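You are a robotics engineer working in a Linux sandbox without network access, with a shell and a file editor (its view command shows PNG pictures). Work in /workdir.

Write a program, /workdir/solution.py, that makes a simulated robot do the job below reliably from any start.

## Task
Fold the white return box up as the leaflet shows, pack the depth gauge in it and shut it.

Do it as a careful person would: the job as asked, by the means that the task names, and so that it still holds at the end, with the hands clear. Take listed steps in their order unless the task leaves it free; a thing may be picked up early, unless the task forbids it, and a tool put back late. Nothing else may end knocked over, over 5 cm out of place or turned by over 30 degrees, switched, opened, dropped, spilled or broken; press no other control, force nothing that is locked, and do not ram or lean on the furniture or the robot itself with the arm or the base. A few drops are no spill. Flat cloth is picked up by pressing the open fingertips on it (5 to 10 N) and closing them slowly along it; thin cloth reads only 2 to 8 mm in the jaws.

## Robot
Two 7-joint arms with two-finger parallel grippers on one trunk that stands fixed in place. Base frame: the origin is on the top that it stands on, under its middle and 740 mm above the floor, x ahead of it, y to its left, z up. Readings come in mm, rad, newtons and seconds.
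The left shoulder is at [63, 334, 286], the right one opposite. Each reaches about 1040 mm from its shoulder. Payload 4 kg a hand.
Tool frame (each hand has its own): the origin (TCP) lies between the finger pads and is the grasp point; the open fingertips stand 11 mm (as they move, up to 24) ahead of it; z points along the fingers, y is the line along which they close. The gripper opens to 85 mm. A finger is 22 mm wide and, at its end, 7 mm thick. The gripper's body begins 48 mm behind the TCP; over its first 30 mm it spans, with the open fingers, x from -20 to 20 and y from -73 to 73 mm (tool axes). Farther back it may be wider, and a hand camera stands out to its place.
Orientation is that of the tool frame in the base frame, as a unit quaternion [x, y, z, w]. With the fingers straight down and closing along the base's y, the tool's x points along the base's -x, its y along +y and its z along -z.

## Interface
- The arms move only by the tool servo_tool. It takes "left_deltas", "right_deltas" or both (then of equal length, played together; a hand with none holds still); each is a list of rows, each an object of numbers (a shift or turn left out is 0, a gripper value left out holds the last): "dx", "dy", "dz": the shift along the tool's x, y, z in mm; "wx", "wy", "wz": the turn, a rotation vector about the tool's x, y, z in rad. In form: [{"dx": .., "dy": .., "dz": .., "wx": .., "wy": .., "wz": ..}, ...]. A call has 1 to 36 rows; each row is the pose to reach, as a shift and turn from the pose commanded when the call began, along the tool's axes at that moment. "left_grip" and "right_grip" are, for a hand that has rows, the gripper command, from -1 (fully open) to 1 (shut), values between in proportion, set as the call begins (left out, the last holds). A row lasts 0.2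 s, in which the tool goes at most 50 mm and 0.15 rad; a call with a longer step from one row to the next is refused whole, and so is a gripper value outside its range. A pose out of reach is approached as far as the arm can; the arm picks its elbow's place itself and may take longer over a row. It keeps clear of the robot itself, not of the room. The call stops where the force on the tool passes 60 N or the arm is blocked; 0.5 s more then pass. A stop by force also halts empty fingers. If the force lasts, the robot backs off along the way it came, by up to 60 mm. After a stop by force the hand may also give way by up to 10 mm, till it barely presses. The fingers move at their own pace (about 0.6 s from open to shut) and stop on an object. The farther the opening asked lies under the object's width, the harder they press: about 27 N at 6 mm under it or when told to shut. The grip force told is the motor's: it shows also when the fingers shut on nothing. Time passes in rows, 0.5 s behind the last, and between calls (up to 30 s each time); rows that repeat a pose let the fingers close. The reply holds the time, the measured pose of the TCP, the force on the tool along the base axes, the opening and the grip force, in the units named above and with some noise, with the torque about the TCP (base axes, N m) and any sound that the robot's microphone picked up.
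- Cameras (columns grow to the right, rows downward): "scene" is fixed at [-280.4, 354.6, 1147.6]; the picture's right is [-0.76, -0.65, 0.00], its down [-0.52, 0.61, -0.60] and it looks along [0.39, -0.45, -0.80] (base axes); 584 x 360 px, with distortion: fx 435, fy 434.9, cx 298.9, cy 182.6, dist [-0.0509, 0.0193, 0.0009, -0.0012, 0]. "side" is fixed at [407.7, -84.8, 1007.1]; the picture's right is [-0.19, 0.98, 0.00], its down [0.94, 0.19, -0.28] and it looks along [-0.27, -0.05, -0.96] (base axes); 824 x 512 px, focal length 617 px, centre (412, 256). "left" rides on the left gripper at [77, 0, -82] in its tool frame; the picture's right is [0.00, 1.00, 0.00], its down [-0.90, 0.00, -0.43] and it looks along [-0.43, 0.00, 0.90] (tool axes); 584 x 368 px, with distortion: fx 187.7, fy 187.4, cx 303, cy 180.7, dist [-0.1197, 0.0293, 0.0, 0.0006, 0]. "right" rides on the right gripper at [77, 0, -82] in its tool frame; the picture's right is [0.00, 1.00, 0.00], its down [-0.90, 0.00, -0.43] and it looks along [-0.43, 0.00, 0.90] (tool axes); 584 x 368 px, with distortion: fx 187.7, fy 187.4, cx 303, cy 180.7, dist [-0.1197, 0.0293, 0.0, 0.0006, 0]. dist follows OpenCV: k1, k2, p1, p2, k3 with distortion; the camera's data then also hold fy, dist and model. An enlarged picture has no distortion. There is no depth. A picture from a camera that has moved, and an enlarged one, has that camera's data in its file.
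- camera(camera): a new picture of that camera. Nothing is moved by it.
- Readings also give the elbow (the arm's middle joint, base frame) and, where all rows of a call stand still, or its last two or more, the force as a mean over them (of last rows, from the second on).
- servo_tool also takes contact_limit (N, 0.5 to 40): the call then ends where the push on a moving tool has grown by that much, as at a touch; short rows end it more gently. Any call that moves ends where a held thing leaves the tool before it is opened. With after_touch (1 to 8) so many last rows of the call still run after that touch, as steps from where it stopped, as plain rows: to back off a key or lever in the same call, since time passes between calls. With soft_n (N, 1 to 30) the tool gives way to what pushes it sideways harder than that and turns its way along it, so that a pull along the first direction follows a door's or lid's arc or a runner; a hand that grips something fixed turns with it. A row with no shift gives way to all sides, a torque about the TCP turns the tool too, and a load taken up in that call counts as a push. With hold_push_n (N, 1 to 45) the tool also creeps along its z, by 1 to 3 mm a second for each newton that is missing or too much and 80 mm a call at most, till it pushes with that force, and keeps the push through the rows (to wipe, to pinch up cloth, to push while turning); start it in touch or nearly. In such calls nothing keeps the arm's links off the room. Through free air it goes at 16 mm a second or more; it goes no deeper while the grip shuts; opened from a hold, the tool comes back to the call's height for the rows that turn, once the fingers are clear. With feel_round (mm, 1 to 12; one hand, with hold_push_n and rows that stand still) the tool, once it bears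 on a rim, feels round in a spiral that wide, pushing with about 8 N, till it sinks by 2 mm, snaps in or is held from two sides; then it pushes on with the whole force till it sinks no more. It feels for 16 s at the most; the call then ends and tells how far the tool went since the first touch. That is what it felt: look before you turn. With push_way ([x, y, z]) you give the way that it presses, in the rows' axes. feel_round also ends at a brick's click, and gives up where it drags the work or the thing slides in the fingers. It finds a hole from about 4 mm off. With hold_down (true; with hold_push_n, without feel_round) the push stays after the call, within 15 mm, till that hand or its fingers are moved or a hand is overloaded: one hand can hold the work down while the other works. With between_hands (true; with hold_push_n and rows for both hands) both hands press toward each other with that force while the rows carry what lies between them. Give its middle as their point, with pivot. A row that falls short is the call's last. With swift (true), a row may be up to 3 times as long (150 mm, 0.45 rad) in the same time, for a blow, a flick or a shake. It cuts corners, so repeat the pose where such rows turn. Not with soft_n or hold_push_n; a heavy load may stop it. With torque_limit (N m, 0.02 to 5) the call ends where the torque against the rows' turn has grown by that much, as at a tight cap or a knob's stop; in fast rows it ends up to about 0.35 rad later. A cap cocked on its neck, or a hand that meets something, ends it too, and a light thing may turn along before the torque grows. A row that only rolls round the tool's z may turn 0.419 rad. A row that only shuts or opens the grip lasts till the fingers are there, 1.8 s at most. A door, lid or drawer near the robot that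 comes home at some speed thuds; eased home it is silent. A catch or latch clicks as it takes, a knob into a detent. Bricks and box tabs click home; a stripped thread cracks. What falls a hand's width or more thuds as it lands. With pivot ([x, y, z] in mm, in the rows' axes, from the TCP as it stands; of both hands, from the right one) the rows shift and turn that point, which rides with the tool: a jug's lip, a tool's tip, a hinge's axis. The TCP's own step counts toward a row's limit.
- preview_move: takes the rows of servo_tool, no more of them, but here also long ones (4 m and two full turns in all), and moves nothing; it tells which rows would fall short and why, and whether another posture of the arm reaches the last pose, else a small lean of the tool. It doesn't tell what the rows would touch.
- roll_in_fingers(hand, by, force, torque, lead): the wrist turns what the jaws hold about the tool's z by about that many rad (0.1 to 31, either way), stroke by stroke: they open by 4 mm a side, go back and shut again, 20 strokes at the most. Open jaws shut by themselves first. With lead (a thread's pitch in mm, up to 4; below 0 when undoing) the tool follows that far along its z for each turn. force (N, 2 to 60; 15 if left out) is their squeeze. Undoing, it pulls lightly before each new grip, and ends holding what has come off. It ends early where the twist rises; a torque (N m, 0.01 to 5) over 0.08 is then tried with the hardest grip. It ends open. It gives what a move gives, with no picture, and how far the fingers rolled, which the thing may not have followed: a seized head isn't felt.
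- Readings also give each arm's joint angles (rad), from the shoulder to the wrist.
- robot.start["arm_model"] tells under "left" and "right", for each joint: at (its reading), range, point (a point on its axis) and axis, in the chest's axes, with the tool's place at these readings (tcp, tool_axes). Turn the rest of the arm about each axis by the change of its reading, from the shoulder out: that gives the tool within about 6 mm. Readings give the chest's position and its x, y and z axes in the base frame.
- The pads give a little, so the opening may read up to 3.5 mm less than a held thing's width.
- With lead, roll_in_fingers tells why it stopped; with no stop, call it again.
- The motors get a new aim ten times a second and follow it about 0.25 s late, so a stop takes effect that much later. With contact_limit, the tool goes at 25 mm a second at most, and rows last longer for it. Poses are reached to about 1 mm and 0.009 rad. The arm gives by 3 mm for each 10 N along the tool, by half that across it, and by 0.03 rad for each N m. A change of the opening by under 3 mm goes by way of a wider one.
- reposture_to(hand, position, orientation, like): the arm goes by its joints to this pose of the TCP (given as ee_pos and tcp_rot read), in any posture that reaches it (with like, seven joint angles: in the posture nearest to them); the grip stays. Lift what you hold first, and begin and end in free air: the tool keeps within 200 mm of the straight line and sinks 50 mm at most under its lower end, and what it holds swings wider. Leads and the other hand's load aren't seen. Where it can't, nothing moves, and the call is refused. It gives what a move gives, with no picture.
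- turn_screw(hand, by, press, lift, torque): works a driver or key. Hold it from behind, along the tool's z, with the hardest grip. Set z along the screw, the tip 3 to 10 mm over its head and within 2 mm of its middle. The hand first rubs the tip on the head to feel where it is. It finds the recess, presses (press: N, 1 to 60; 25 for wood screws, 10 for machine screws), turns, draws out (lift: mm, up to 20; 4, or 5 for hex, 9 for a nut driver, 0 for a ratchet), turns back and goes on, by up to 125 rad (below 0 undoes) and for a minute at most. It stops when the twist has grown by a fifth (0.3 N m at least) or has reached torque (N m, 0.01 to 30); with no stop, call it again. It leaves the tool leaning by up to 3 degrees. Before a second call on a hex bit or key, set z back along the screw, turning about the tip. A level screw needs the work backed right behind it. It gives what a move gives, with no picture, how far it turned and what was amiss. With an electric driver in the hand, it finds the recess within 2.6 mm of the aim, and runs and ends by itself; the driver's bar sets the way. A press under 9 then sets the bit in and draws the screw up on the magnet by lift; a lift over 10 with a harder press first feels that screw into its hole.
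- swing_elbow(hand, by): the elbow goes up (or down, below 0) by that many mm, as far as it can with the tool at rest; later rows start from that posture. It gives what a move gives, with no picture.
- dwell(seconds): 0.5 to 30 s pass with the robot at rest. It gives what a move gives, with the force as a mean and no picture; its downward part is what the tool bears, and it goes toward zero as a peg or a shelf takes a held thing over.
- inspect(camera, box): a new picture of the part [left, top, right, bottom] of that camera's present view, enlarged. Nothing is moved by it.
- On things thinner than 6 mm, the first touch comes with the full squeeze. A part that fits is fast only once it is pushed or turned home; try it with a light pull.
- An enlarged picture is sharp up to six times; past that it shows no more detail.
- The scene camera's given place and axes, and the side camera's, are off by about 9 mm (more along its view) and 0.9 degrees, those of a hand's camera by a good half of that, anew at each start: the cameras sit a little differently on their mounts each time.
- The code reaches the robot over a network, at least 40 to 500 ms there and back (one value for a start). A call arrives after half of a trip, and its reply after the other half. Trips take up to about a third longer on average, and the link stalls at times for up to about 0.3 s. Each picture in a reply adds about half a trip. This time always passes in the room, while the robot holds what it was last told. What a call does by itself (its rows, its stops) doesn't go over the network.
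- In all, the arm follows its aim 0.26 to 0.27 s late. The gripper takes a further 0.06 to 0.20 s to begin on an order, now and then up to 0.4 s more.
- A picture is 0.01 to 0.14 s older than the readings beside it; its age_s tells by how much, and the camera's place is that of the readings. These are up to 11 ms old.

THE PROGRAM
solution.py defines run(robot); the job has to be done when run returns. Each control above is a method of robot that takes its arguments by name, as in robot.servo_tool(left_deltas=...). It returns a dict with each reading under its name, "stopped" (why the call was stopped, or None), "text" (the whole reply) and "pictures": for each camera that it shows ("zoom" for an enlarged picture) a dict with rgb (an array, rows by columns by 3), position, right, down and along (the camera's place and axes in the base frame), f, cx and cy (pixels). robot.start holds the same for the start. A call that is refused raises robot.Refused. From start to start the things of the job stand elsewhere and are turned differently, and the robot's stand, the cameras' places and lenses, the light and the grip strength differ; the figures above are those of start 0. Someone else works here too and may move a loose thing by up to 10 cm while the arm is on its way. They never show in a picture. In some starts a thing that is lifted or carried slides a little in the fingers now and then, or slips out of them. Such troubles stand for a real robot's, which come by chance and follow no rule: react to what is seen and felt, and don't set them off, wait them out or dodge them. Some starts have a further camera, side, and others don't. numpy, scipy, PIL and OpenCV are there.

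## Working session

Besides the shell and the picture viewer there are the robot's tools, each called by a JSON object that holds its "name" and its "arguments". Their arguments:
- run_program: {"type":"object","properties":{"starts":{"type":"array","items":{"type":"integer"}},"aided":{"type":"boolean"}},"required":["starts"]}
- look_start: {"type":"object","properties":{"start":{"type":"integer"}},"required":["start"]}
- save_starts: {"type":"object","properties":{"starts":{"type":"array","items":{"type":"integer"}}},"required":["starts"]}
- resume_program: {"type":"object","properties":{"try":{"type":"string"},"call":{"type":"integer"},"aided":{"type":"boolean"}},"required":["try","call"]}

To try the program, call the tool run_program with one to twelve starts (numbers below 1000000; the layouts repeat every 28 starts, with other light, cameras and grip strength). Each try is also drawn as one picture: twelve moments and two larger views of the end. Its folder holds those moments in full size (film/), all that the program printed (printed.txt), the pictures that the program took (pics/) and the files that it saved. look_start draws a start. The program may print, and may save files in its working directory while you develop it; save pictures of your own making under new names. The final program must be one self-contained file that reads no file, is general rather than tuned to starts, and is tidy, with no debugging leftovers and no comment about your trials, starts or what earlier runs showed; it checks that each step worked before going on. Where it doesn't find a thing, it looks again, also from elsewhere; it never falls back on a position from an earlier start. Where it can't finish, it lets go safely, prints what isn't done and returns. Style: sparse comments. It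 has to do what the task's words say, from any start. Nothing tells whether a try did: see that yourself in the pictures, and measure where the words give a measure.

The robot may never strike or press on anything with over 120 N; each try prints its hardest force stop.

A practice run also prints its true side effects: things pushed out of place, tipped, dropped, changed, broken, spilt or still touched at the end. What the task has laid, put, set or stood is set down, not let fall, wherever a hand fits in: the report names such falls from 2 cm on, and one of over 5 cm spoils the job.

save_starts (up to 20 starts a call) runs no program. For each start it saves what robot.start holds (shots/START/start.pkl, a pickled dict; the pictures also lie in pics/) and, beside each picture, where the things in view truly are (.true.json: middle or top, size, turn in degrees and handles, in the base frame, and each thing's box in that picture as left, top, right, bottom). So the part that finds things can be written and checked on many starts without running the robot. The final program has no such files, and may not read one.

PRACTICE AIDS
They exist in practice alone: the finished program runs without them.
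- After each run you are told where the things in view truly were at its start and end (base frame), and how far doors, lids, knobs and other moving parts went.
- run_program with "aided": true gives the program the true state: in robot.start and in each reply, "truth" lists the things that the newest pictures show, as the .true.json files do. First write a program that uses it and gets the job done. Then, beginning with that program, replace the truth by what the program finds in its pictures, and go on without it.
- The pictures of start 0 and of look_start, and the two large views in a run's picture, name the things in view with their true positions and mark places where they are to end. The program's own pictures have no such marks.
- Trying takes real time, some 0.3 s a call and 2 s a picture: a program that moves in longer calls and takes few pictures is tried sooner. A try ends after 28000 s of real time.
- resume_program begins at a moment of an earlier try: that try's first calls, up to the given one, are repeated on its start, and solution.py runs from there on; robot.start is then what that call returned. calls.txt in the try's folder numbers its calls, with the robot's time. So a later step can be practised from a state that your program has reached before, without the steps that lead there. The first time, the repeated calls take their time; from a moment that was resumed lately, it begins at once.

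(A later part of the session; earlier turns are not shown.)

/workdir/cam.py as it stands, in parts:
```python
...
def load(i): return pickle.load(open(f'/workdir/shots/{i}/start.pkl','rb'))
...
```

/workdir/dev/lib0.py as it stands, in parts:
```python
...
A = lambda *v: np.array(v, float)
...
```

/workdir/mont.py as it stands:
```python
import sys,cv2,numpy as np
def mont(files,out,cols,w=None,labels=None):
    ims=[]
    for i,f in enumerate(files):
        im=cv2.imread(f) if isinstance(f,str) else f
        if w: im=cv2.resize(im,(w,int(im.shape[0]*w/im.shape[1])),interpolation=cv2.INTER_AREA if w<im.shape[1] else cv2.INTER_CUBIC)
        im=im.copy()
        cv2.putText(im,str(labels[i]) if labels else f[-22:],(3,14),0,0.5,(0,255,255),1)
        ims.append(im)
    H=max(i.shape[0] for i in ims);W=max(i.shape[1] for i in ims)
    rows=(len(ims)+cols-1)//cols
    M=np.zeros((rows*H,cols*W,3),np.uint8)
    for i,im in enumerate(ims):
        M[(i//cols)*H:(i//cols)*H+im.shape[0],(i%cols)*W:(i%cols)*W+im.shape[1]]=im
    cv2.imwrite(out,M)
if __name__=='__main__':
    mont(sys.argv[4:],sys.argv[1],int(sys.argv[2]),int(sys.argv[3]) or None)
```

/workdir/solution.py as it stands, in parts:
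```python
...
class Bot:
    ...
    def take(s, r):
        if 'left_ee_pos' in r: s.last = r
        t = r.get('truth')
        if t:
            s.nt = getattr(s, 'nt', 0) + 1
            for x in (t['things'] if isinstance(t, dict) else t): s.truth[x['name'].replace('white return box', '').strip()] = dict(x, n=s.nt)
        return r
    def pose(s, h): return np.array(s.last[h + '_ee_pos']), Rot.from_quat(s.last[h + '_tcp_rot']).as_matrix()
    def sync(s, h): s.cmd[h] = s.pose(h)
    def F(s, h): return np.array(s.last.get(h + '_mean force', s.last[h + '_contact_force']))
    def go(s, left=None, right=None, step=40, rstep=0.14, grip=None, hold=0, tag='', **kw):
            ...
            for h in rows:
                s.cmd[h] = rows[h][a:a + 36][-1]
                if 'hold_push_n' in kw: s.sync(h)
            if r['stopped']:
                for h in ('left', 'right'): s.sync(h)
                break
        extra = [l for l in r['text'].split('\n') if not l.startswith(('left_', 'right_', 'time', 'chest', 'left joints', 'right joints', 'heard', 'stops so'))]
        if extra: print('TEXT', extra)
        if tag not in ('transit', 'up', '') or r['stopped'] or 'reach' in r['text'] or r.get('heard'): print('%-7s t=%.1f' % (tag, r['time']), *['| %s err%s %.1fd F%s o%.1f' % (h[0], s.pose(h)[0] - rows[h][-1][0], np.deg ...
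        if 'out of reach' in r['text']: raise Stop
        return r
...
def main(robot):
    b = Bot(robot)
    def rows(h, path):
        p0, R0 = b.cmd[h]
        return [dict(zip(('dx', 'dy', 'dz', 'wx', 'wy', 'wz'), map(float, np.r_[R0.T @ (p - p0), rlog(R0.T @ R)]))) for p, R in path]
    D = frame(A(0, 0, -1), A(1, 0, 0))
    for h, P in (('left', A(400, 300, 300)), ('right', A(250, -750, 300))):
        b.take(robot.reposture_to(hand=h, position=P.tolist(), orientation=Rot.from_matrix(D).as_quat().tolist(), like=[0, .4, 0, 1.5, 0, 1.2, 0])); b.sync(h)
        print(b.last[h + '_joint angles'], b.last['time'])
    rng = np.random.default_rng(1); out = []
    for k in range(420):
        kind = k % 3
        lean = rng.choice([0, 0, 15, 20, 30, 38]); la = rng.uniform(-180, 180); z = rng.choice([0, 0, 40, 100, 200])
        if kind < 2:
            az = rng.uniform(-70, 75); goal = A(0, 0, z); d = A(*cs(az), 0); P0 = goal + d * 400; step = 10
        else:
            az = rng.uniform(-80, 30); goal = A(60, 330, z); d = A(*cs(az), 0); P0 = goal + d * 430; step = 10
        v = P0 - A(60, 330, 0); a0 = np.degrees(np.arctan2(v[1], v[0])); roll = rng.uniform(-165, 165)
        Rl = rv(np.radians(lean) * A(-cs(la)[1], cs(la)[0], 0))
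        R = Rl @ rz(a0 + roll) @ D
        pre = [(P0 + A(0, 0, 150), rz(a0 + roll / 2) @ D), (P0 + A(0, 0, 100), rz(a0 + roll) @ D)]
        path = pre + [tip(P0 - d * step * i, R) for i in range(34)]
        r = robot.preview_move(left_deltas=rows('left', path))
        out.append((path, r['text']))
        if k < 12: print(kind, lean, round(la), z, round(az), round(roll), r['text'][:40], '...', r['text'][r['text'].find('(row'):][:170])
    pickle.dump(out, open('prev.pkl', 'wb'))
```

```bash
cd /workdir; cat > an1.py <<'E'
import pickle,re,numpy as np,collections
exec(open('dev/lib0.py').read())
out=pickle.load(open('runs/046_start1/prev.pkl','rb'))
S=A(60,330,285.8)
rec=[]
for path,t in out:
    m=re.search(r'\(row (\d+): ([^;]*);',t)
    if not m: rec.append(('ok',36,path[-1],path[-1])); continue
    k=int(m.group(1)); rec.append((m.group(2),k,path[k-1],path[max(k-2,0)]))
print(collections.Counter(r[0] for r in rec))
wr=lambda p,R:p-R[:,2]*309.5
d=[np.linalg.norm(wr(*r[2])-S) for r in rec if 'joint 4' in r[0] and r[1]>3]; print('J4',np.percentile(d,[0,10,50,90,100]))
d=[np.linalg.norm(wr(*r[3])-S) for r in rec if 'joint 4' in r[0] and r[1]>3]; print('J4 prev',np.percentile(d,[0,10,50,90,100]))
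rows=[]
for r in rec:
    if 'body' in r[0] and r[1]>3:
        p,R=r[2]
        pts={'tip':p+R@A(0,0,15),'kn+':p+R@A(0,60,-55),'kn-':p+R@A(0,-60,-55),'cam':p+R@A(77,0,-90),'body':p+R@A(0,0,-110),'fl':p+R@A(0,0,-200),'wr':wr(p,R)}
        dm={k:np.hypot(*v[:2]) for k,v in pts.items()}; db={k:np.hypot(*(v[:2]-S[:2])) for k,v in pts.items()}
        w='mast' if min(dm.values())<min(db.values()) else 'base'
        D=dm if w=='mast' else db
        rows.append((w,min(D,key=D.get),round(min(D.values())),round(pts[min(D,key=D.get)][2]),[int(v) for v in D.values()]))
for w in ('mast','base'):
  for k in ('tip','kn+','kn-','cam','body','fl','wr'):
    v=[(r[2],r[3]) for r in rows if r[0]==w and r[1]==k]
    if v: print(w,k,sorted(v))
for r in rec:
    if r[0] not in('ok',) and 'joint 4' not in r[0] and 'body' not in r[0]: print(r[0],r[1],r[2][0],r[2][1][:,2].round(2).tolist(),r[2][1][:,0].round(2).tolist())
E
python3 an1.py
```

```text
Counter({'joint 4 at its end (1 is at the shoulder)': 161, "the arm would meet the robot's body": 131, 'ok': 79, 'joint 6 at its end (1 is at the shoulder)': 13, 'the arm would meet the other arm': 11, 'joint 7 at its end (1 is at the shoulder)': 9, 'joint 4, 7 at its end (1 is at the shoulder)': 8, 'joint 4, 6 at its end (1 is at the shoulder)': 3, 'joint 6, 7 at its end (1 is at the shoulder)': 3, 'joint 3, 7 at its end (1 is at the shoulder)': 1, 'the arm is stretched': 1})
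J4 [221.5 227.1 232.8 236.8 241.4]
J4 prev [229.4 233.1 240.7 246.2 250.6]
mast tip [(75, 7)]
mast kn+ [(13, 179), (13, 179), (24, 179), (32, 119), (33, 119), (33, 119), (34, 119), (37, 104), (39, 119), (40, 79), (41, 79), (42, 79), (47, 73), (48, 79), (52, 72), (52, 79), (55, 62), (56, 68), (57, 67), (57, 79), (59, 68), (60, 79), (62, 63), (62, 66), (64, 82), (77, 88), (79, 69)]
mast kn- [(10, 179), (11, 179), (11, 179), (23, 158), (26, 120), (26, 167), (27, 179), (32, 114), (39, 113), (40, 111), (48, 79), (49, 79), (49, 84), (50, 79), (50, 79), (51, 99), (53, 79), (55, 65), (55, 79), (56, 79), (59, 94), (61, 79), (65, 79), (66, 79), (68, 98), (74, 97), (82, 76)]
mast cam [(3, 219), (13, 154), (27, 114), (30, 114), (33, 154), (56, 114), (66, 135), (83, 114), (135, 329), (163, 222), (245, 108)]
mast body [(54, 156), (58, 156), (69, 129), (74, 106)]
mast fl [(6, 410), (47, 410), (48, 194), (61, 210), (63, 210)]
mast wr [(6, 313), (7, 362), (8, 289), (8, 362), (41, 313), (43, 303), (46, 289), (48, 362), (51, 313), (54, 322), (58, 313), (62, 313), (214, 263)]
base tip [(100, 209)]
base kn+ [(62, 279), (71, 279), (72, 255), (73, 126), (75, 280), (76, 284), (77, 293), (79, 116), (93, 279)]
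base kn- [(62, 289), (63, 279), (64, 284), (65, 279), (65, 279), (65, 279), (68, 278), (73, 93), (74, 279), (80, 285), (99, 293)]
base cam [(71, 228), (74, 330), (77, 264)]
base body [(106, 329)]
base wr [(86, 513)]
joint 7 at its end (1 is at the shoulder) 2 [ 296. -269.  100.] [0.0, 0.0, -1.0] [-0.89, 0.45, 0.0]
joint 6, 7 at its end (1 is at the shoulder) 2 [ 336.4 -216.4  300. ] [0.0, 0.0, -1.0] [-0.91, 0.41, 0.0]
joint 6 at its end (1 is at the shoulder) 3 [ 397.8 -111.4  118.9] [-0.45, 0.42, -0.79] [0.47, -0.64, -0.61]
the arm would meet the other arm 1 [ 161.7 -365.9  150. ] [0.0, 0.0, -1.0] [-0.01, -1.0, 0.0]
joint 7 at its end (1 is at the shoulder) 2 [ 352.5 -189.   100. ] [0.0, 0.0, -1.0] [-0.97, 0.23, 0.0]
joint 6 at its end (1 is at the shoulder) 1 [ 220.7 -333.6  350. ] [0.0, 0.0, -1.0] [1.0, 0.0, 0.0]
joint 6 at its end (1 is at the shoulder) 1 [ 240.3 -319.8  350. ] [0.0, 0.0, -1.0] [-0.75, -0.66, 0.0]
joint 7 at its end (1 is at the shoulder) 2 [ 276.6 -289.   200. ] [0.0, 0.0, -1.0] [-0.67, 0.74, 0.0]
joint 6 at its end (1 is at the shoulder) 1 [ 274.3 -291.2  350. ] [0.0, 0.0, -1.0] [0.16, -0.99, 0.0]
joint 6 at its end (1 is at the shoulder) 1 [ 230.  -327.3  350. ] [0.0, 0.0, -1.0] [-0.05, -1.0, 0.0]
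joint 6 at its end (1 is at the shoulder) 1 [ 278.6 -287.   350. ] [0.0, 0.0, -1.0] [1.0, -0.03, 0.0]
the arm would meet the other arm 1 [ 138.8 -375.2  190. ] [0.0, 0.0, -1.0] [-0.76, -0.65, 0.0]
joint 6, 7 at its end (1 is at the shoulder) 3 [ 346.2 -212.5  223.2] [-0.23, 0.13, -0.97] [-0.73, 0.64, 0.25]
the arm would meet the other arm 1 [ 155.8 -368.4  150. ] [0.0, 0.0, -1.0] [-0.74, -0.68, 0.0]
joint 7 at its end (1 is at the shoulder) 2 [ 285.1 -280.5  100. ] [0.0, 0.0, -1.0] [-0.85, 0.52, 0.0]
joint 7 at its end (1 is at the shoulder) 3 [ 369.1 -146.8   18.9] [0.32, 0.53, -0.79] [-0.94, 0.29, -0.19]
the arm would meet the other arm 3 [ 220.6 -330.2   62.6] [0.33, 0.08, -0.94] [0.37, -0.93, 0.05]
joint 6 at its end (1 is at the shoulder) 3 [ 321.1 -246.4  223.2] [-0.06, 0.25, -0.97] [0.91, 0.4, 0.05]
joint 6, 7 at its end (1 is at the shoulder) 2 [ 374.3 -141.1  300. ] [0.0, 0.0, -1.0] [-1.0, 0.08, 0.0]
joint 6 at its end (1 is at the shoulder) 3 [ 352.1 -212.9  220.8] [-0.49, 0.12, -0.87] [0.01, 0.99, 0.13]
joint 3, 7 at its end (1 is at the shoulder) 13 [169.8 247.3 224. ] [0.0, 0.0, -1.0] [-0.89, 0.46, 0.0]
joint 7 at its end (1 is at the shoulder) 3 [ 351.2 -204.2   23.2] [-0.21, 0.15, -0.97] [-0.84, 0.47, 0.26]
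the arm would meet the other arm 1 [ 151.3 -370.3  150. ] [0.0, 0.0, -1.0] [-0.42, -0.91, 0.0]
joint 6 at its end (1 is at the shoulder) 1 [ 307.  -256.4  350. ] [0.0, 0.0, -1.0] [0.36, -0.93, 0.0]
the arm is stretched 3 [ 319.6 -245.8   58.9] [0.25, 0.56, -0.79] [0.96, -0.04, 0.27]
the arm would meet the other arm 1 [ 184.6 -354.9  250. ] [0.0, 0.0, -1.0] [-0.16, -0.99, 0.0]
joint 7 at its end (1 is at the shoulder) 2 [ 264.3 -300.3  140. ] [0.0, 0.0, -1.0] [-0.82, 0.58, 0.0]
the arm would meet the other arm 1 [ 171.3 -361.4  190. ] [0.0, 0.0, -1.0] [0.8, -0.6, 0.0]
the arm would meet the other arm 1 [ 151.8 -370.1  250. ] [0.0, 0.0, -1.0] [0.5, -0.86, 0.0]
joint 6 at its end (1 is at the shoulder) 1 [ 275.9 -289.6  350. ] [0.0, 0.0, -1.0] [0.99, -0.16, 0.0]
joint 7 at its end (1 is at the shoulder) 2 [ 219.  -334.7  140. ] [0.0, 0.0, -1.0] [-0.79, 0.62, 0.0]
joint 7 at its end (1 is at the shoulder) 2 [ 230.1 -327.2  100. ] [0.0, 0.0, -1.0] [-0.76, 0.65, 0.0]
the arm would meet the other arm 3 [ 198.6 -340.1   63.2] [0.17, -0.19, -0.97] [0.88, -0.41, 0.24]
joint 6 at its end (1 is at the shoulder) 1 [ 154.2 -369.1  350. ] [0.0, 0.0, -1.0] [-0.85, -0.52, 0.0]
the arm would meet the other arm 1 [ 145.3 -372.7  190. ] [0.0, 0.0, -1.0] [0.18, -0.98, 0.0]
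the arm would meet the other arm 1 [ 150.6 -370.6  190. ] [0.0, 0.0, -1.0] [0.41, -0.91, 0.0]
joint 6 at its end (1 is at the shoulder) 3 [ 362.2 -175.7  118.9] [0.16, 0.59, -0.79] [0.81, -0.54, -0.24]
joint 6 at its end (1 is at the shoulder) 1 [ 309.6 -253.2  350. ] [0.0, 0.0, -1.0] [0.96, -0.27, 0.0]
```

```bash
cd /workdir; python3 mont.py v/a.png 2 824 shots/9/pics/000_side.png shots/6/pics/000_side.png shots/12/pics/000_side.png shots/20/pics/000_side.png
```

```text
(no output)
```

View /workdir/v/a.png

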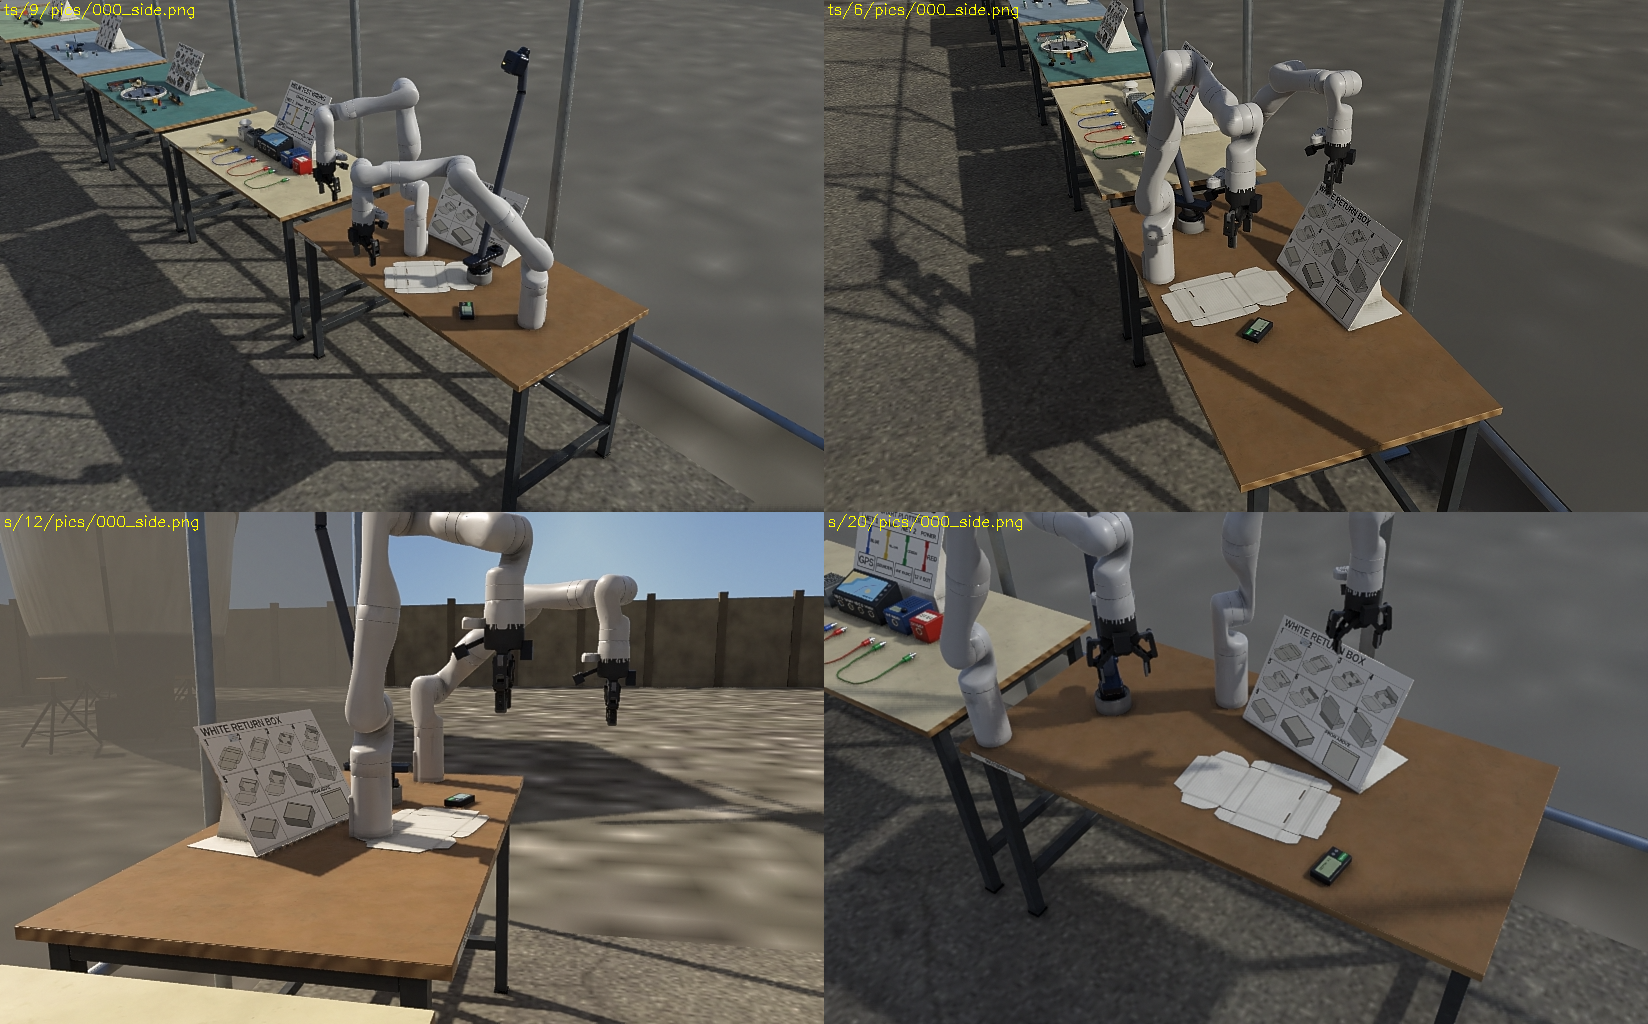

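```bash
mkdir -p /workdir/src; cd /workdir; cat > src/a_base.py <<'E'
"""Fold the white return box, pack the depth gauge in it and shut it.

Lengths are mm, angles degrees, forces N. The box frame has its origin under the middle of the
floor panel, X toward the right side and Y toward the lid.
"""
import itertools

import cv2
import numpy as np
from scipy import ndimage
from scipy.spatial.transform import Rotation

HANDS = ('left', 'right')
OTHER = {'left': 'right', 'right': 'left'}


class Setback(Exception):
    """A step did not work and may be tried again."""


class GiveUp(Exception):
    """The job cannot be finished."""


# ---------------------------------------------------------------- geometry

def vec(*v):
    return np.array(v, float)


def norm(v):
    return np.linalg.norm(v, axis=-1)


def unit(v):
    return v / np.maximum(norm(v), 1e-9)[..., None]


def cs(deg):
    return np.cos(np.radians(deg)), np.sin(np.radians(deg))


def wrap(deg):
    return (deg + 180) % 360 - 180


def bearing(v):
    return np.degrees(np.arctan2(v[..., 1], v[..., 0]))


def rot(v):
    return Rotation.from_rotvec(v).as_matrix()


def rot_log(R):
    return Rotation.from_matrix(R).as_rotvec()


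def rot_z(deg):
    c, s = cs(np.asarray(deg, float))
    o = np.zeros_like(c)
    return np.stack([c, -s, o, s, c, o, o, o, o + 1], -1).reshape(c.shape + (3, 3))


def tool(heading, lean=(0, 0)):
    """Fingers down, the camera toward heading, the hand leaning toward +x and +y by lean."""
    z = unit(vec(-np.tan(np.radians(lean[0])), -np.tan(np.radians(lean[1])), -1))
    x = vec(*cs(heading), 0)
    x = unit(x - z * (x @ z))
    return np.stack([x, np.cross(z, x), z], 1)


def finger_reach(opening):
    return 24.1 - 55 * (1 - np.sqrt(1 - ((opening / 2 - 5) / 57.15) ** 2))


def tip_at(point, R, offset=(0, 0, 24)):
    """The tool pose that puts the given point of the fingers on point."""
    return np.asarray(point, float) - R @ vec(*offset), R


def raised(pose, dz):
    return pose[0] + vec(0, 0, dz), pose[1]


def place_pose(place, pose):
    """A pose in the box frame, seen from the base; place is (x, y, yaw), or an array of them."""
    B = rot_z(place[..., 2])
    return B @ pose[0] + place * vec(1, 1, 0), B @ pose[1]


# ---------------------------------------------------------------- arms

UPPER_ARM, FOREARM, WRIST = 420.8, 314.3, 309.5
HAND_BALLS = vec((0, 0, 5, 20), (0, 42, -45, 30), (0, -42, -45, 30), (0, 0, -100, 45), (77, 0, -90, 33),
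                 (-55, 0, -115, 28), (0, 0, -170, 45), (0, 0, -240, 45), (0, 0, -WRIST, 52))
FOOT = 47


class Arms:
    def __init__(self, robot):
        self.robot = robot
        self.state = robot.start
        chest = vec(*robot.start['chest position'])
        self.shoulder = {}
        for h in HANDS:
            points = robot.start['arm_model'][h]['point']
            self.shoulder[h] = chest + vec(*points[0][:2], points[1][2])
        self.feet = vec((0, 0), *(s[:2] for s in self.shoulder.values()))
        self.aim = {h: self.pose(h) for h in HANDS}
        self.opening = {h: 85 for h in HANDS}

    def note(self, reply):
        if 'left_ee_pos' in reply:
            self.state = reply
        return reply

    def pose(self, h):
        return vec(*self.state[h + '_ee_pos']), Rotation.from_quat(self.state[h + '_tcp_rot']).as_matrix()

    def force(self, h):
        return vec(*self.state.get(h + '_mean force', self.state[h + '_contact_force']))

    def gap(self, h):
        return self.state[h + '_opening']

    def dwell(self, seconds):
        self.note(self.robot.dwell(seconds=seconds))

    def deltas(self, h, poses):
        p0, R0 = self.aim[h]
        return [dict(zip(('dx', 'dy', 'dz', 'wx', 'wy', 'wz'), map(float, (*R0.T @ (p - p0), *rot_log(R0.T @ R)))))
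                for p, R in poses]

    def move(self, paths, step=45, turn=0.14, hold=0, grip=None, **options):
        """Play the hands' lists of poses together; raises Setback where they are stopped or fall short."""
        count = max(map(len, paths.values()))
        paths = {h: [self.aim[h]] + p + p[-1:] * (count - len(p)) for h, p in paths.items()}
        rows = {h: [] for h in paths}
        for i in range(count):
            legs = {h: (p[i + 1][0] - p[i][0], rot_log(p[i][1].T @ p[i + 1][1])) for h, p in paths.items()}
            n = int(np.ceil(max(max(norm(d) / step, norm(w) / turn, 1e-3) for d, w in legs.values())))
            for h, (d, w) in legs.items():
                rows[h] += [(paths[h][i][0] + d * k / n, paths[h][i][1] @ rot(w * k / n)) for k in range(1, n + 1)]
        for h in rows:
            rows[h] += rows[h][-1:] * hold
        self.opening.update(grip or {})
        total = len(next(iter(rows.values())))
        for part in np.array_split(np.arange(total), -(-total // 36)):
            args = dict(options)
            for h in rows:
                args[h + '_deltas'] = self.deltas(h, [rows[h][k] for k in part])
                args[h + '_grip'] = float(np.clip(1 - self.opening[h] / 42.5, -1, 1))
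            reply = self.note(self.robot.servo_tool(**args))
            for h in rows:
                self.aim[h] = rows[h][part[-1]]
            if reply['stopped'] or 'out of reach' in reply['text']:
                for h in rows:
                    self.aim[h] = self.pose(h)
                raise Setback(reply['stopped'] or 'a pose was out of reach')
        return reply

    def settle(self, *hands):
        """In free air, take the measured pose as the commanded one."""
        for h in hands:
            self.aim[h] = self.pose(h)

    def balls(self, h, p, R):
        """Spheres (centres, radii) that cover the hand and the arm with its elbow up."""
        hand = p[..., None, :] + HAND_BALLS[:, :3] @ np.swapaxes(R, -1, -2)
        S, wrist = self.shoulder[h], hand[..., -1, :]
        span = np.clip(norm(wrist - S), 150, 730)[..., None]
        u = unit(wrist - S)
        along = (UPPER_ARM ** 2 - FOREARM ** 2 + span ** 2) / (2 * span)
        elbow = S + u * along + unit(vec(0, 0, 1) - u * u[..., 2:]) * np.sqrt(np.maximum(UPPER_ARM ** 2 - along ** 2, 0))
        links = [wrist + (elbow - wrist) * t for t in (.25, .5, .75, 1)] + [elbow + (S - elbow) * t for t in (.25, .5, .75, 1)]
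        return np.concatenate([hand, np.stack(links, -2)], -2), np.r_[HAND_BALLS[:, 3], [50] * 8]

    def roll(self, h, p, R):
        """The camera's heading round the tool, counted from the way the arm reaches out."""
        x, z = R[..., 0], R[..., 2]
        level = x - (z - vec(0, 0, 1)) * x[..., 2:] / (z[..., 2:] - 1)
        return wrap(bearing(level) - bearing(p - z * WRIST - self.shoulder[h]))

    def ease(self, h, p, R):
        """How far (about mm) a pose is from the arm's limits and the robot's own feet."""
        centres, radii = self.balls(h, p, R)
        wrist, elbow = centres[..., 8, :], centres[..., 12, :]
        span = norm(wrist - self.shoulder[h])
        bend = np.degrees(np.arccos(np.clip(np.sum(unit(wrist - elbow) * R[..., 2], -1), -1, 1)))
        feet = norm(centres[..., :9, None, :2] - self.feet).min(-1) - radii[:9] - FOOT - 8
        return np.min([span - 245, 715 - span, 2.5 * (113 - bend), 1.5 * (172 - abs(self.roll(h, p, R))), feet.min(-1)], 0)

    def apart(self, poses, skip=0):
        """The clearance between the two arms; skip leaves out so many spheres of both hands."""
        (a, ra), (b, rb) = (self.balls(h, *poses[h]) for h in HANDS)
        gaps = norm(a[..., :, None, :] - b[..., None, :, :]) - ra[:, None] - rb
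        gaps[..., :skip, :skip] = 1e3
        return gaps.min((-1, -2))

    def swing(self, h, start, goal, count):
        """Poses along an arc round the shoulder that never rolls the wrist through its stop."""
        S, ends = self.shoulder[h], []
        for p, R in (start, goal):
            lean = np.cross(vec(0, 0, -1), R[:, 2])
            lean = unit(lean) * np.arcsin(min(1, norm(lean)))
            heading = bearing(rot(-lean) @ R[:, 0])
            out = bearing(p - R[:, 2] * WRIST - S)
            ends.append(vec(norm((p - S)[:2]), bearing(p - S), p[2], *lean[:2], out + wrap(heading - out)))
        if start is self.aim[h]:
            q = self.state[h + '_joint angles']
            wound = np.degrees(q[6] + q[4] * np.cos(q[5])) * (-1 if h == 'left' else 1)
            ends[0][5] += 360 * np.round((wound - self.roll(h, *start)) / 360)
        poses = []
        for t in np.linspace(0, 1, count + 1)[1:]:
            r, a, z, lx, ly, heading = ends[0] + (ends[1] - ends[0]) * t
            poses.append((vec(*(S[:2] + r * vec(*cs(a))), z), rot(vec(lx, ly, 0)) @ tool(heading)))
        return poses

    def straighten(self, h, pose):
        """Take the pose in the plain posture with the elbow up."""
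        side = -1 if h == 'left' else 1
        out, roll = np.radians(bearing(pose[0] - self.shoulder[h])), np.radians(self.roll(h, *pose))
        try:
            self.note(self.robot.reposture_to(hand=h, position=pose[0].tolist(), like=[side * out, .2, 0, 1.5, 0, 1.4, side * roll],
                                              orientation=Rotation.from_matrix(pose[1]).as_quat().tolist()))
        except self.robot.Refused:
            self.move({h: self.swing(h, self.aim[h], pose, 8)}, hold=2)
        self.settle(h)
E
cat > dev/d1.py <<'E'
import time, pickle
def run(robot):
    t0 = time.time(); a = Arms(robot); pics = []
    T = {x['name']: x for x in robot.start['truth']}
    def snap(h, zoom=False):
        r = a.note(robot.inspect(camera=h, box=[92, 0, 514, 230]) if zoom else robot.camera(camera=h))
        pics.append(dict(r['pictures']['zoom' if zoom else h], hand=h, pose=a.pose(h), truth=r.get('truth'), keys=list(r)))
    a.move({h: [(vec(*a.aim[h][0][:2], 390), a.aim[h][1])] for h in HANDS}, hold=1)
    sgn = dict(left=1, right=-1)
    order = sorted(HANDS, key=lambda h: -sgn[h] * a.aim[h][0][1])
    for h in order: a.straighten(h, (vec(450, 240 * sgn[h], 390), tool(0)))
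    print('home', a.state['time'], [np.round(a.state[h + '_joint angles'], 1).tolist() for h in HANDS])
    for h in HANDS: snap(h)
    a.move({h: a.swing(h, a.aim[h], (vec(290, 220 * sgn[h], 390), tool(-90 * sgn[h])), 6) for h in HANDS}, hold=2)
    for h in HANDS: snap(h)
    b = T['white return box']; place = vec(*b['centre'][:2], b['yaw'])
    c = place_pose(place, (vec(0, 50, 0), np.eye(3)))[0]
    h = 'left' if c[1] > -120 else 'right'; g = OTHER[h]
    a.move({g: a.swing(g, a.aim[g], (vec(330, 620 * sgn[g], 390), tool(45 * sgn[g])), 6)})
    for k in (0, 180):
        R = tool(b['yaw'] + k); p = c + vec(0, 0, 300) - R[:, 0] * 10
        if a.ease(h, p, R) > 0:
            a.move({h: a.swing(h, a.aim[h], (p, R), 8)}, hold=2); snap(h); snap(h, True)
    pickle.dump(pics, open('survey.pkl', 'wb'))
    print(len(pics), pics[-1]['rgb'].shape, pics[-1]['f'], time.time() - t0, time.time() % 10000)
E
cat src/a_base.py dev/d1.py > solution.py
```

```text
(no output)
```

{"name": "run_program", "arguments": {"starts": [3,6,15], "aided": true}}

```text
start 3: the program ran to its end; ended at 38 s after 15 calls; force stops 0; side effects: none; picture: runs/047_start3/film.png
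truly, at the start (base frame, mm): white return box middle [154.0, -41.0, 2.0], turned -177.0 degrees; depth gauge middle [156.0, 148.0, 10.0], turned 3.0 degrees; white return box inside top [154.0, -42.0, 3.0], turned -177.0 degrees; white return box left back ear middle [258.0, -117.0, 2.0], turned to 0.0 degrees (shut 90.0, open 0.0); white return box left side middle [255.0, -36.0, 2.0], turned to 0.0 degrees (shut 90.0, open 0.0); white return box left lid wing middle [252.0, -196.0, 2.0], turned to 0.0 degrees (shut 90.0, open 0.0); white return box left front ear middle [251.0, 46.0, 2.0], turned to -0.0 degrees (shut 90.0, open 0.0); white return box back wall middle [157.0, -122.0, 2.0], turned to -0.0 degrees (shut 90.0, open 0.0); white return box lid middle [161.0, -198.0, 2.0], turned to -0.0 degrees (shut 90.0, open 0.0); white return box front wall middle [150.0, 41.0, 2.0], turned to -0.0 degrees (shut 90.0, open 0.0); white return box lid flap middle [164.0, -269.0, 2.0], turned to 0.0 degrees (shut 90.0, open 0.0); white return box wall top middle [149.0, 63.0, 2.0], turned to -0.0 degrees (shut 90.0, open 0.0); white return box inner wall middle [148.0, 86.0, 2.0], turned to 0.0 degrees (shut 90.0, open 0.0)
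truly, at the end (base frame, mm): white return box middle [154.0, -41.0, 2.0], turned -177.0 degrees; depth gauge middle [156.0, 148.0, 10.0], turned 3.0 degrees; white return box inside top [154.0, -42.0, 3.0], turned -177.0 degrees; white return box back wall middle [157.0, -122.0, 2.0], turned to -0.0 degrees (shut 90.0, open 0.0); white return box right back ear middle [57.0, -126.0, 2.0], turned to 0.0 degrees (shut 90.0, open 0.0); white return box right side middle [53.0, -45.0, 2.0], turned to 0.0 degrees (shut 90.0, open 0.0); white return box lid middle [161.0, -198.0, 2.0], turned to -0.0 degrees (shut 90.0, open 0.0); white return box left back ear middle [258.0, -117.0, 2.0], turned to 0.0 degrees (shut 90.0, open 0.0); white return box left side middle [255.0, -36.0, 2.0], turned to 0.0 degrees (shut 90.0, open 0.0); white return box front wall middle [150.0, 41.0, 2.0], turned to -0.0 degrees (shut 90.0, open 0.0); white return box right lid wing middle [70.0, -204.0, 2.0], turned to 0.0 degrees (shut 90.0, open 0.0); white return box left lid wing middle [252.0, -196.0, 2.0], turned to 0.0 degrees (shut 90.0, open 0.0); white return box wall top middle [149.0, 63.0, 2.0], turned to -0.0 degrees (shut 90.0, open 0.0); white return box right front ear middle [49.0, 37.0, 2.0], turned to -0.0 degrees (shut 90.0, open 0.0); white return box left front ear middle [251.0, 46.0, 2.0], turned to -0.0 degrees (shut 90.0, open 0.0); white return box inner wall middle [148.0, 86.0, 2.0], turned to 0.0 degrees (shut 90.0, open 0.0)
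truly, parts that move: white return box left back ear turns from 90 (shut) to 0 (open) degrees: 0 at the start, 0 to 0 on the way, 0 at the end; white return box left side turns from 90 (shut) to 0 (open) degrees: 0 at the start, 0 to 0 on the way, 0 at the end; white return box left lid wing turns from 90 (shut) to 0 (open) degrees: 0 at the start, 0 to 0 on the way, 0 at the end; white return box left front ear turns from 90 (shut) to 0 (open) degrees: -0 at the start, -0 to -0 on the way, -0 at the end; white return box back wall turns from 90 (shut) to 0 (open) degrees: -0 at the start, -0 to -0 on the way, -0 at the end; white return box lid turns from 90 (shut) to 0 (open) degrees: -0 at the start, -0 to -0 on the way, -0 at the end; white return box front wall turns from 90 (shut) to 0 (open) degrees: -0 at the start, -0 to -0 on the way, -0 at the end; white return box lid flap turns from 90 (shut) to 0 (open) degrees: 0 at the start, 0 to 0 on the way, 0 at the end
home 18.3 [[0.2, 0.2, -0.0, 1.4, 0.0, 1.6, -0.2], [0.2, 0.2, 0.0, 1.4, -0.0, 1.6, -0.2]]
8 (372, 584, 3) 228.5 34.834492683410645 6645.414084911346

start 6: the program crashed; ended at 2 s after 1 calls; force stops 0; side effects: none; picture: runs/047_start6/film.png
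truly, at the start (base frame, mm): white return box middle [269.0, -367.0, 2.0], turned -42.0 degrees; depth gauge middle [458.0, -470.0, 10.0], turned -96.0 degrees; white return box inside top [270.0, -366.0, 3.0], turned -42.0 degrees; leaflet middle [589.0, -150.0, 133.0], turned -39.0 degrees; white return box lid flap middle [421.0, -196.0, 2.0], turned to 0.0 degrees (shut 90.0, open 0.0); white return box right side middle [344.0, -435.0, 2.0], turned to 0.0 degrees (shut 90.0, open 0.0); white return box right front ear middle [289.0, -496.0, 2.0], turned to -0.0 degrees (shut 90.0, open 0.0); white return box right back ear middle [398.0, -374.0, 2.0], turned to 0.0 degrees (shut 90.0, open 0.0); white return box lid middle [373.0, -250.0, 2.0], turned to -0.0 degrees (shut 90.0, open 0.0); white return box right lid wing middle [443.0, -309.0, 2.0], turned to 0.0 degrees (shut 90.0, open 0.0); white return box left lid wing middle [307.0, -188.0, 2.0], turned to 0.0 degrees (shut 90.0, open 0.0); white return box front wall middle [215.0, -428.0, 2.0], turned to -0.0 degrees (shut 90.0, open 0.0); white return box wall top middle [200.0, -445.0, 2.0], turned to -0.0 degrees (shut 90.0, open 0.0); white return box back wall middle [323.0, -307.0, 2.0], turned to -0.0 degrees (shut 90.0, open 0.0); white return box inner wall middle [185.0, -462.0, 2.0], turned to 0.0 degrees (shut 90.0, open 0.0)
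truly, at the end (base frame, mm): white return box middle [269.0, -367.0, 2.0], turned -42.0 degrees; depth gauge middle [458.0, -470.0, 10.0], turned -96.0 degrees; white return box inside top [270.0, -366.0, 3.0], turned -42.0 degrees; leaflet middle [589.0, -150.0, 133.0], turned -39.0 degrees; white return box lid flap middle [421.0, -196.0, 2.0], turned to 0.0 degrees (shut 90.0, open 0.0); white return box right side middle [344.0, -435.0, 2.0], turned to 0.0 degrees (shut 90.0, open 0.0); white return box right front ear middle [289.0, -496.0, 2.0], turned to -0.0 degrees (shut 90.0, open 0.0); white return box right back ear middle [398.0, -374.0, 2.0], turned to 0.0 degrees (shut 90.0, open 0.0); white return box lid middle [373.0, -250.0, 2.0], turned to -0.0 degrees (shut 90.0, open 0.0); white return box right lid wing middle [443.0, -309.0, 2.0], turned to 0.0 degrees (shut 90.0, open 0.0); white return box left lid wing middle [307.0, -188.0, 2.0], turned to 0.0 degrees (shut 90.0, open 0.0)
truly, parts that move: white return box lid flap turns from 90 (shut) to 0 (open) degrees: 0 at the start, 0 to 0 on the way, 0 at the end; white return box right side turns from 90 (shut) to 0 (open) degrees: 0 at the start, 0 to 0 on the way, 0 at the end; white return box right front ear turns from 90 (shut) to 0 (open) degrees: -0 at the start, -0 to -0 on the way, -0 at the end; white return box right back ear turns from 90 (shut) to 0 (open) degrees: 0 at the start, 0 to 0 on the way, 0 at the end; white return box lid turns from 90 (shut) to 0 (open) degrees: -0 at the start, -0 to -0 on the way, -0 at the end; white return box right lid wing turns from 90 (shut) to 0 (open) degrees: 0 at the start, 0 to 0 on the way, 0 at the end; white return box left lid wing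 turns from 90 (shut) to 0 (open) degrees: 0 at the start, 0 to 0 on the way, 0 at the end; white return box front wall turns from 90 (shut) to 0 (open) degrees: -0 at the start, -0 to -0 on the way, -0 at the end
Traceback (most recent call last):
  File "solution.py", line 237, in run
    a.move({h: [(vec(*a.aim[h][0][:2], 390), a.aim[h][1])] for h in HANDS}, hold=1)
    ~~~~~~^^^^^^^^^^^^^^^^^^^^^^^^^^^^^^^^^^^^^^^^^^^^^^^^^^^^^^^^^^^^^^^^^^^^^^^^^
  File "solution.py", line 160, in move
    raise Setback(reply['stopped'] or 'a pose was out of reach')
<run_path>.Setback: a pose was out of reach

start 15: the program crashed; ended at 1 s after 1 calls; force stops 0; side effects: none; picture: runs/047_start15/film.png
truly, at the start (base frame, mm): white return box middle [89.0, -168.0, 2.0], turned 177.0 degrees; depth gauge middle [59.0, 173.0, 10.0], turned 70.0 degrees; white return box inside top [88.0, -170.0, 3.0], turned 177.0 degrees
truly, at the end (base frame, mm): white return box middle [89.0, -168.0, 2.0], turned 177.0 degrees; depth gauge middle [59.0, 173.0, 10.0], turned 70.0 degrees; white return box inside top [88.0, -170.0, 3.0], turned 177.0 degrees
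Traceback (most recent call last):
  File "solution.py", line 237, in run
    a.move({h: [(vec(*a.aim[h][0][:2], 390), a.aim[h][1])] for h in HANDS}, hold=1)
    ~~~~~~^^^^^^^^^^^^^^^^^^^^^^^^^^^^^^^^^^^^^^^^^^^^^^^^^^^^^^^^^^^^^^^^^^^^^^^^^
  File "solution.py", line 160, in move
    raise Setback(reply['stopped'] or 'a pose was out of reach')
<run_path>.Setback: a pose was out of reach
```

```bash
cd /workdir; python3 - <<'E'
s=open('dev/d1.py').read()
s=s.replace("""    a.move({h: [(vec(*a.aim[h][0][:2], 390), a.aim[h][1])] for h in HANDS}, hold=1)
""","""    for z, far in ((315, 900), (380, 480)):
        ups = {}
        for h in HANDS:
            p, R = a.aim[h]; d = (p - a.shoulder[h])[:2]
            ups[h] = [(vec(*(a.shoulder[h][:2] + d * min(1, far / norm(d))), max(z, p[2])), R)]
        try: a.move(ups)
        except Setback as e: print('rise', e)
""")
s=s.replace("snap(h); snap(h, True)","snap(h)").replace("c + vec(0, 0, 300) - R[:, 0] * 10","c + vec(0, 0, 300 if 'leaflet' in T else 200) - R[:, 0] * 10")
s=s.replace("""            a.move({h: a.swing(h, a.aim[h], (p, R), 8)}, hold=2); snap(h)""","""            try: a.move({h: a.swing(h, a.aim[h], (p, R), 8)}, hold=2)
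            except Setback as e: print('short', e)
            snap(h)""")
open('dev/d1.py','w').write(s)
E
cat src/a_base.py dev/d1.py > solution.py
```

```text
(no output)
```

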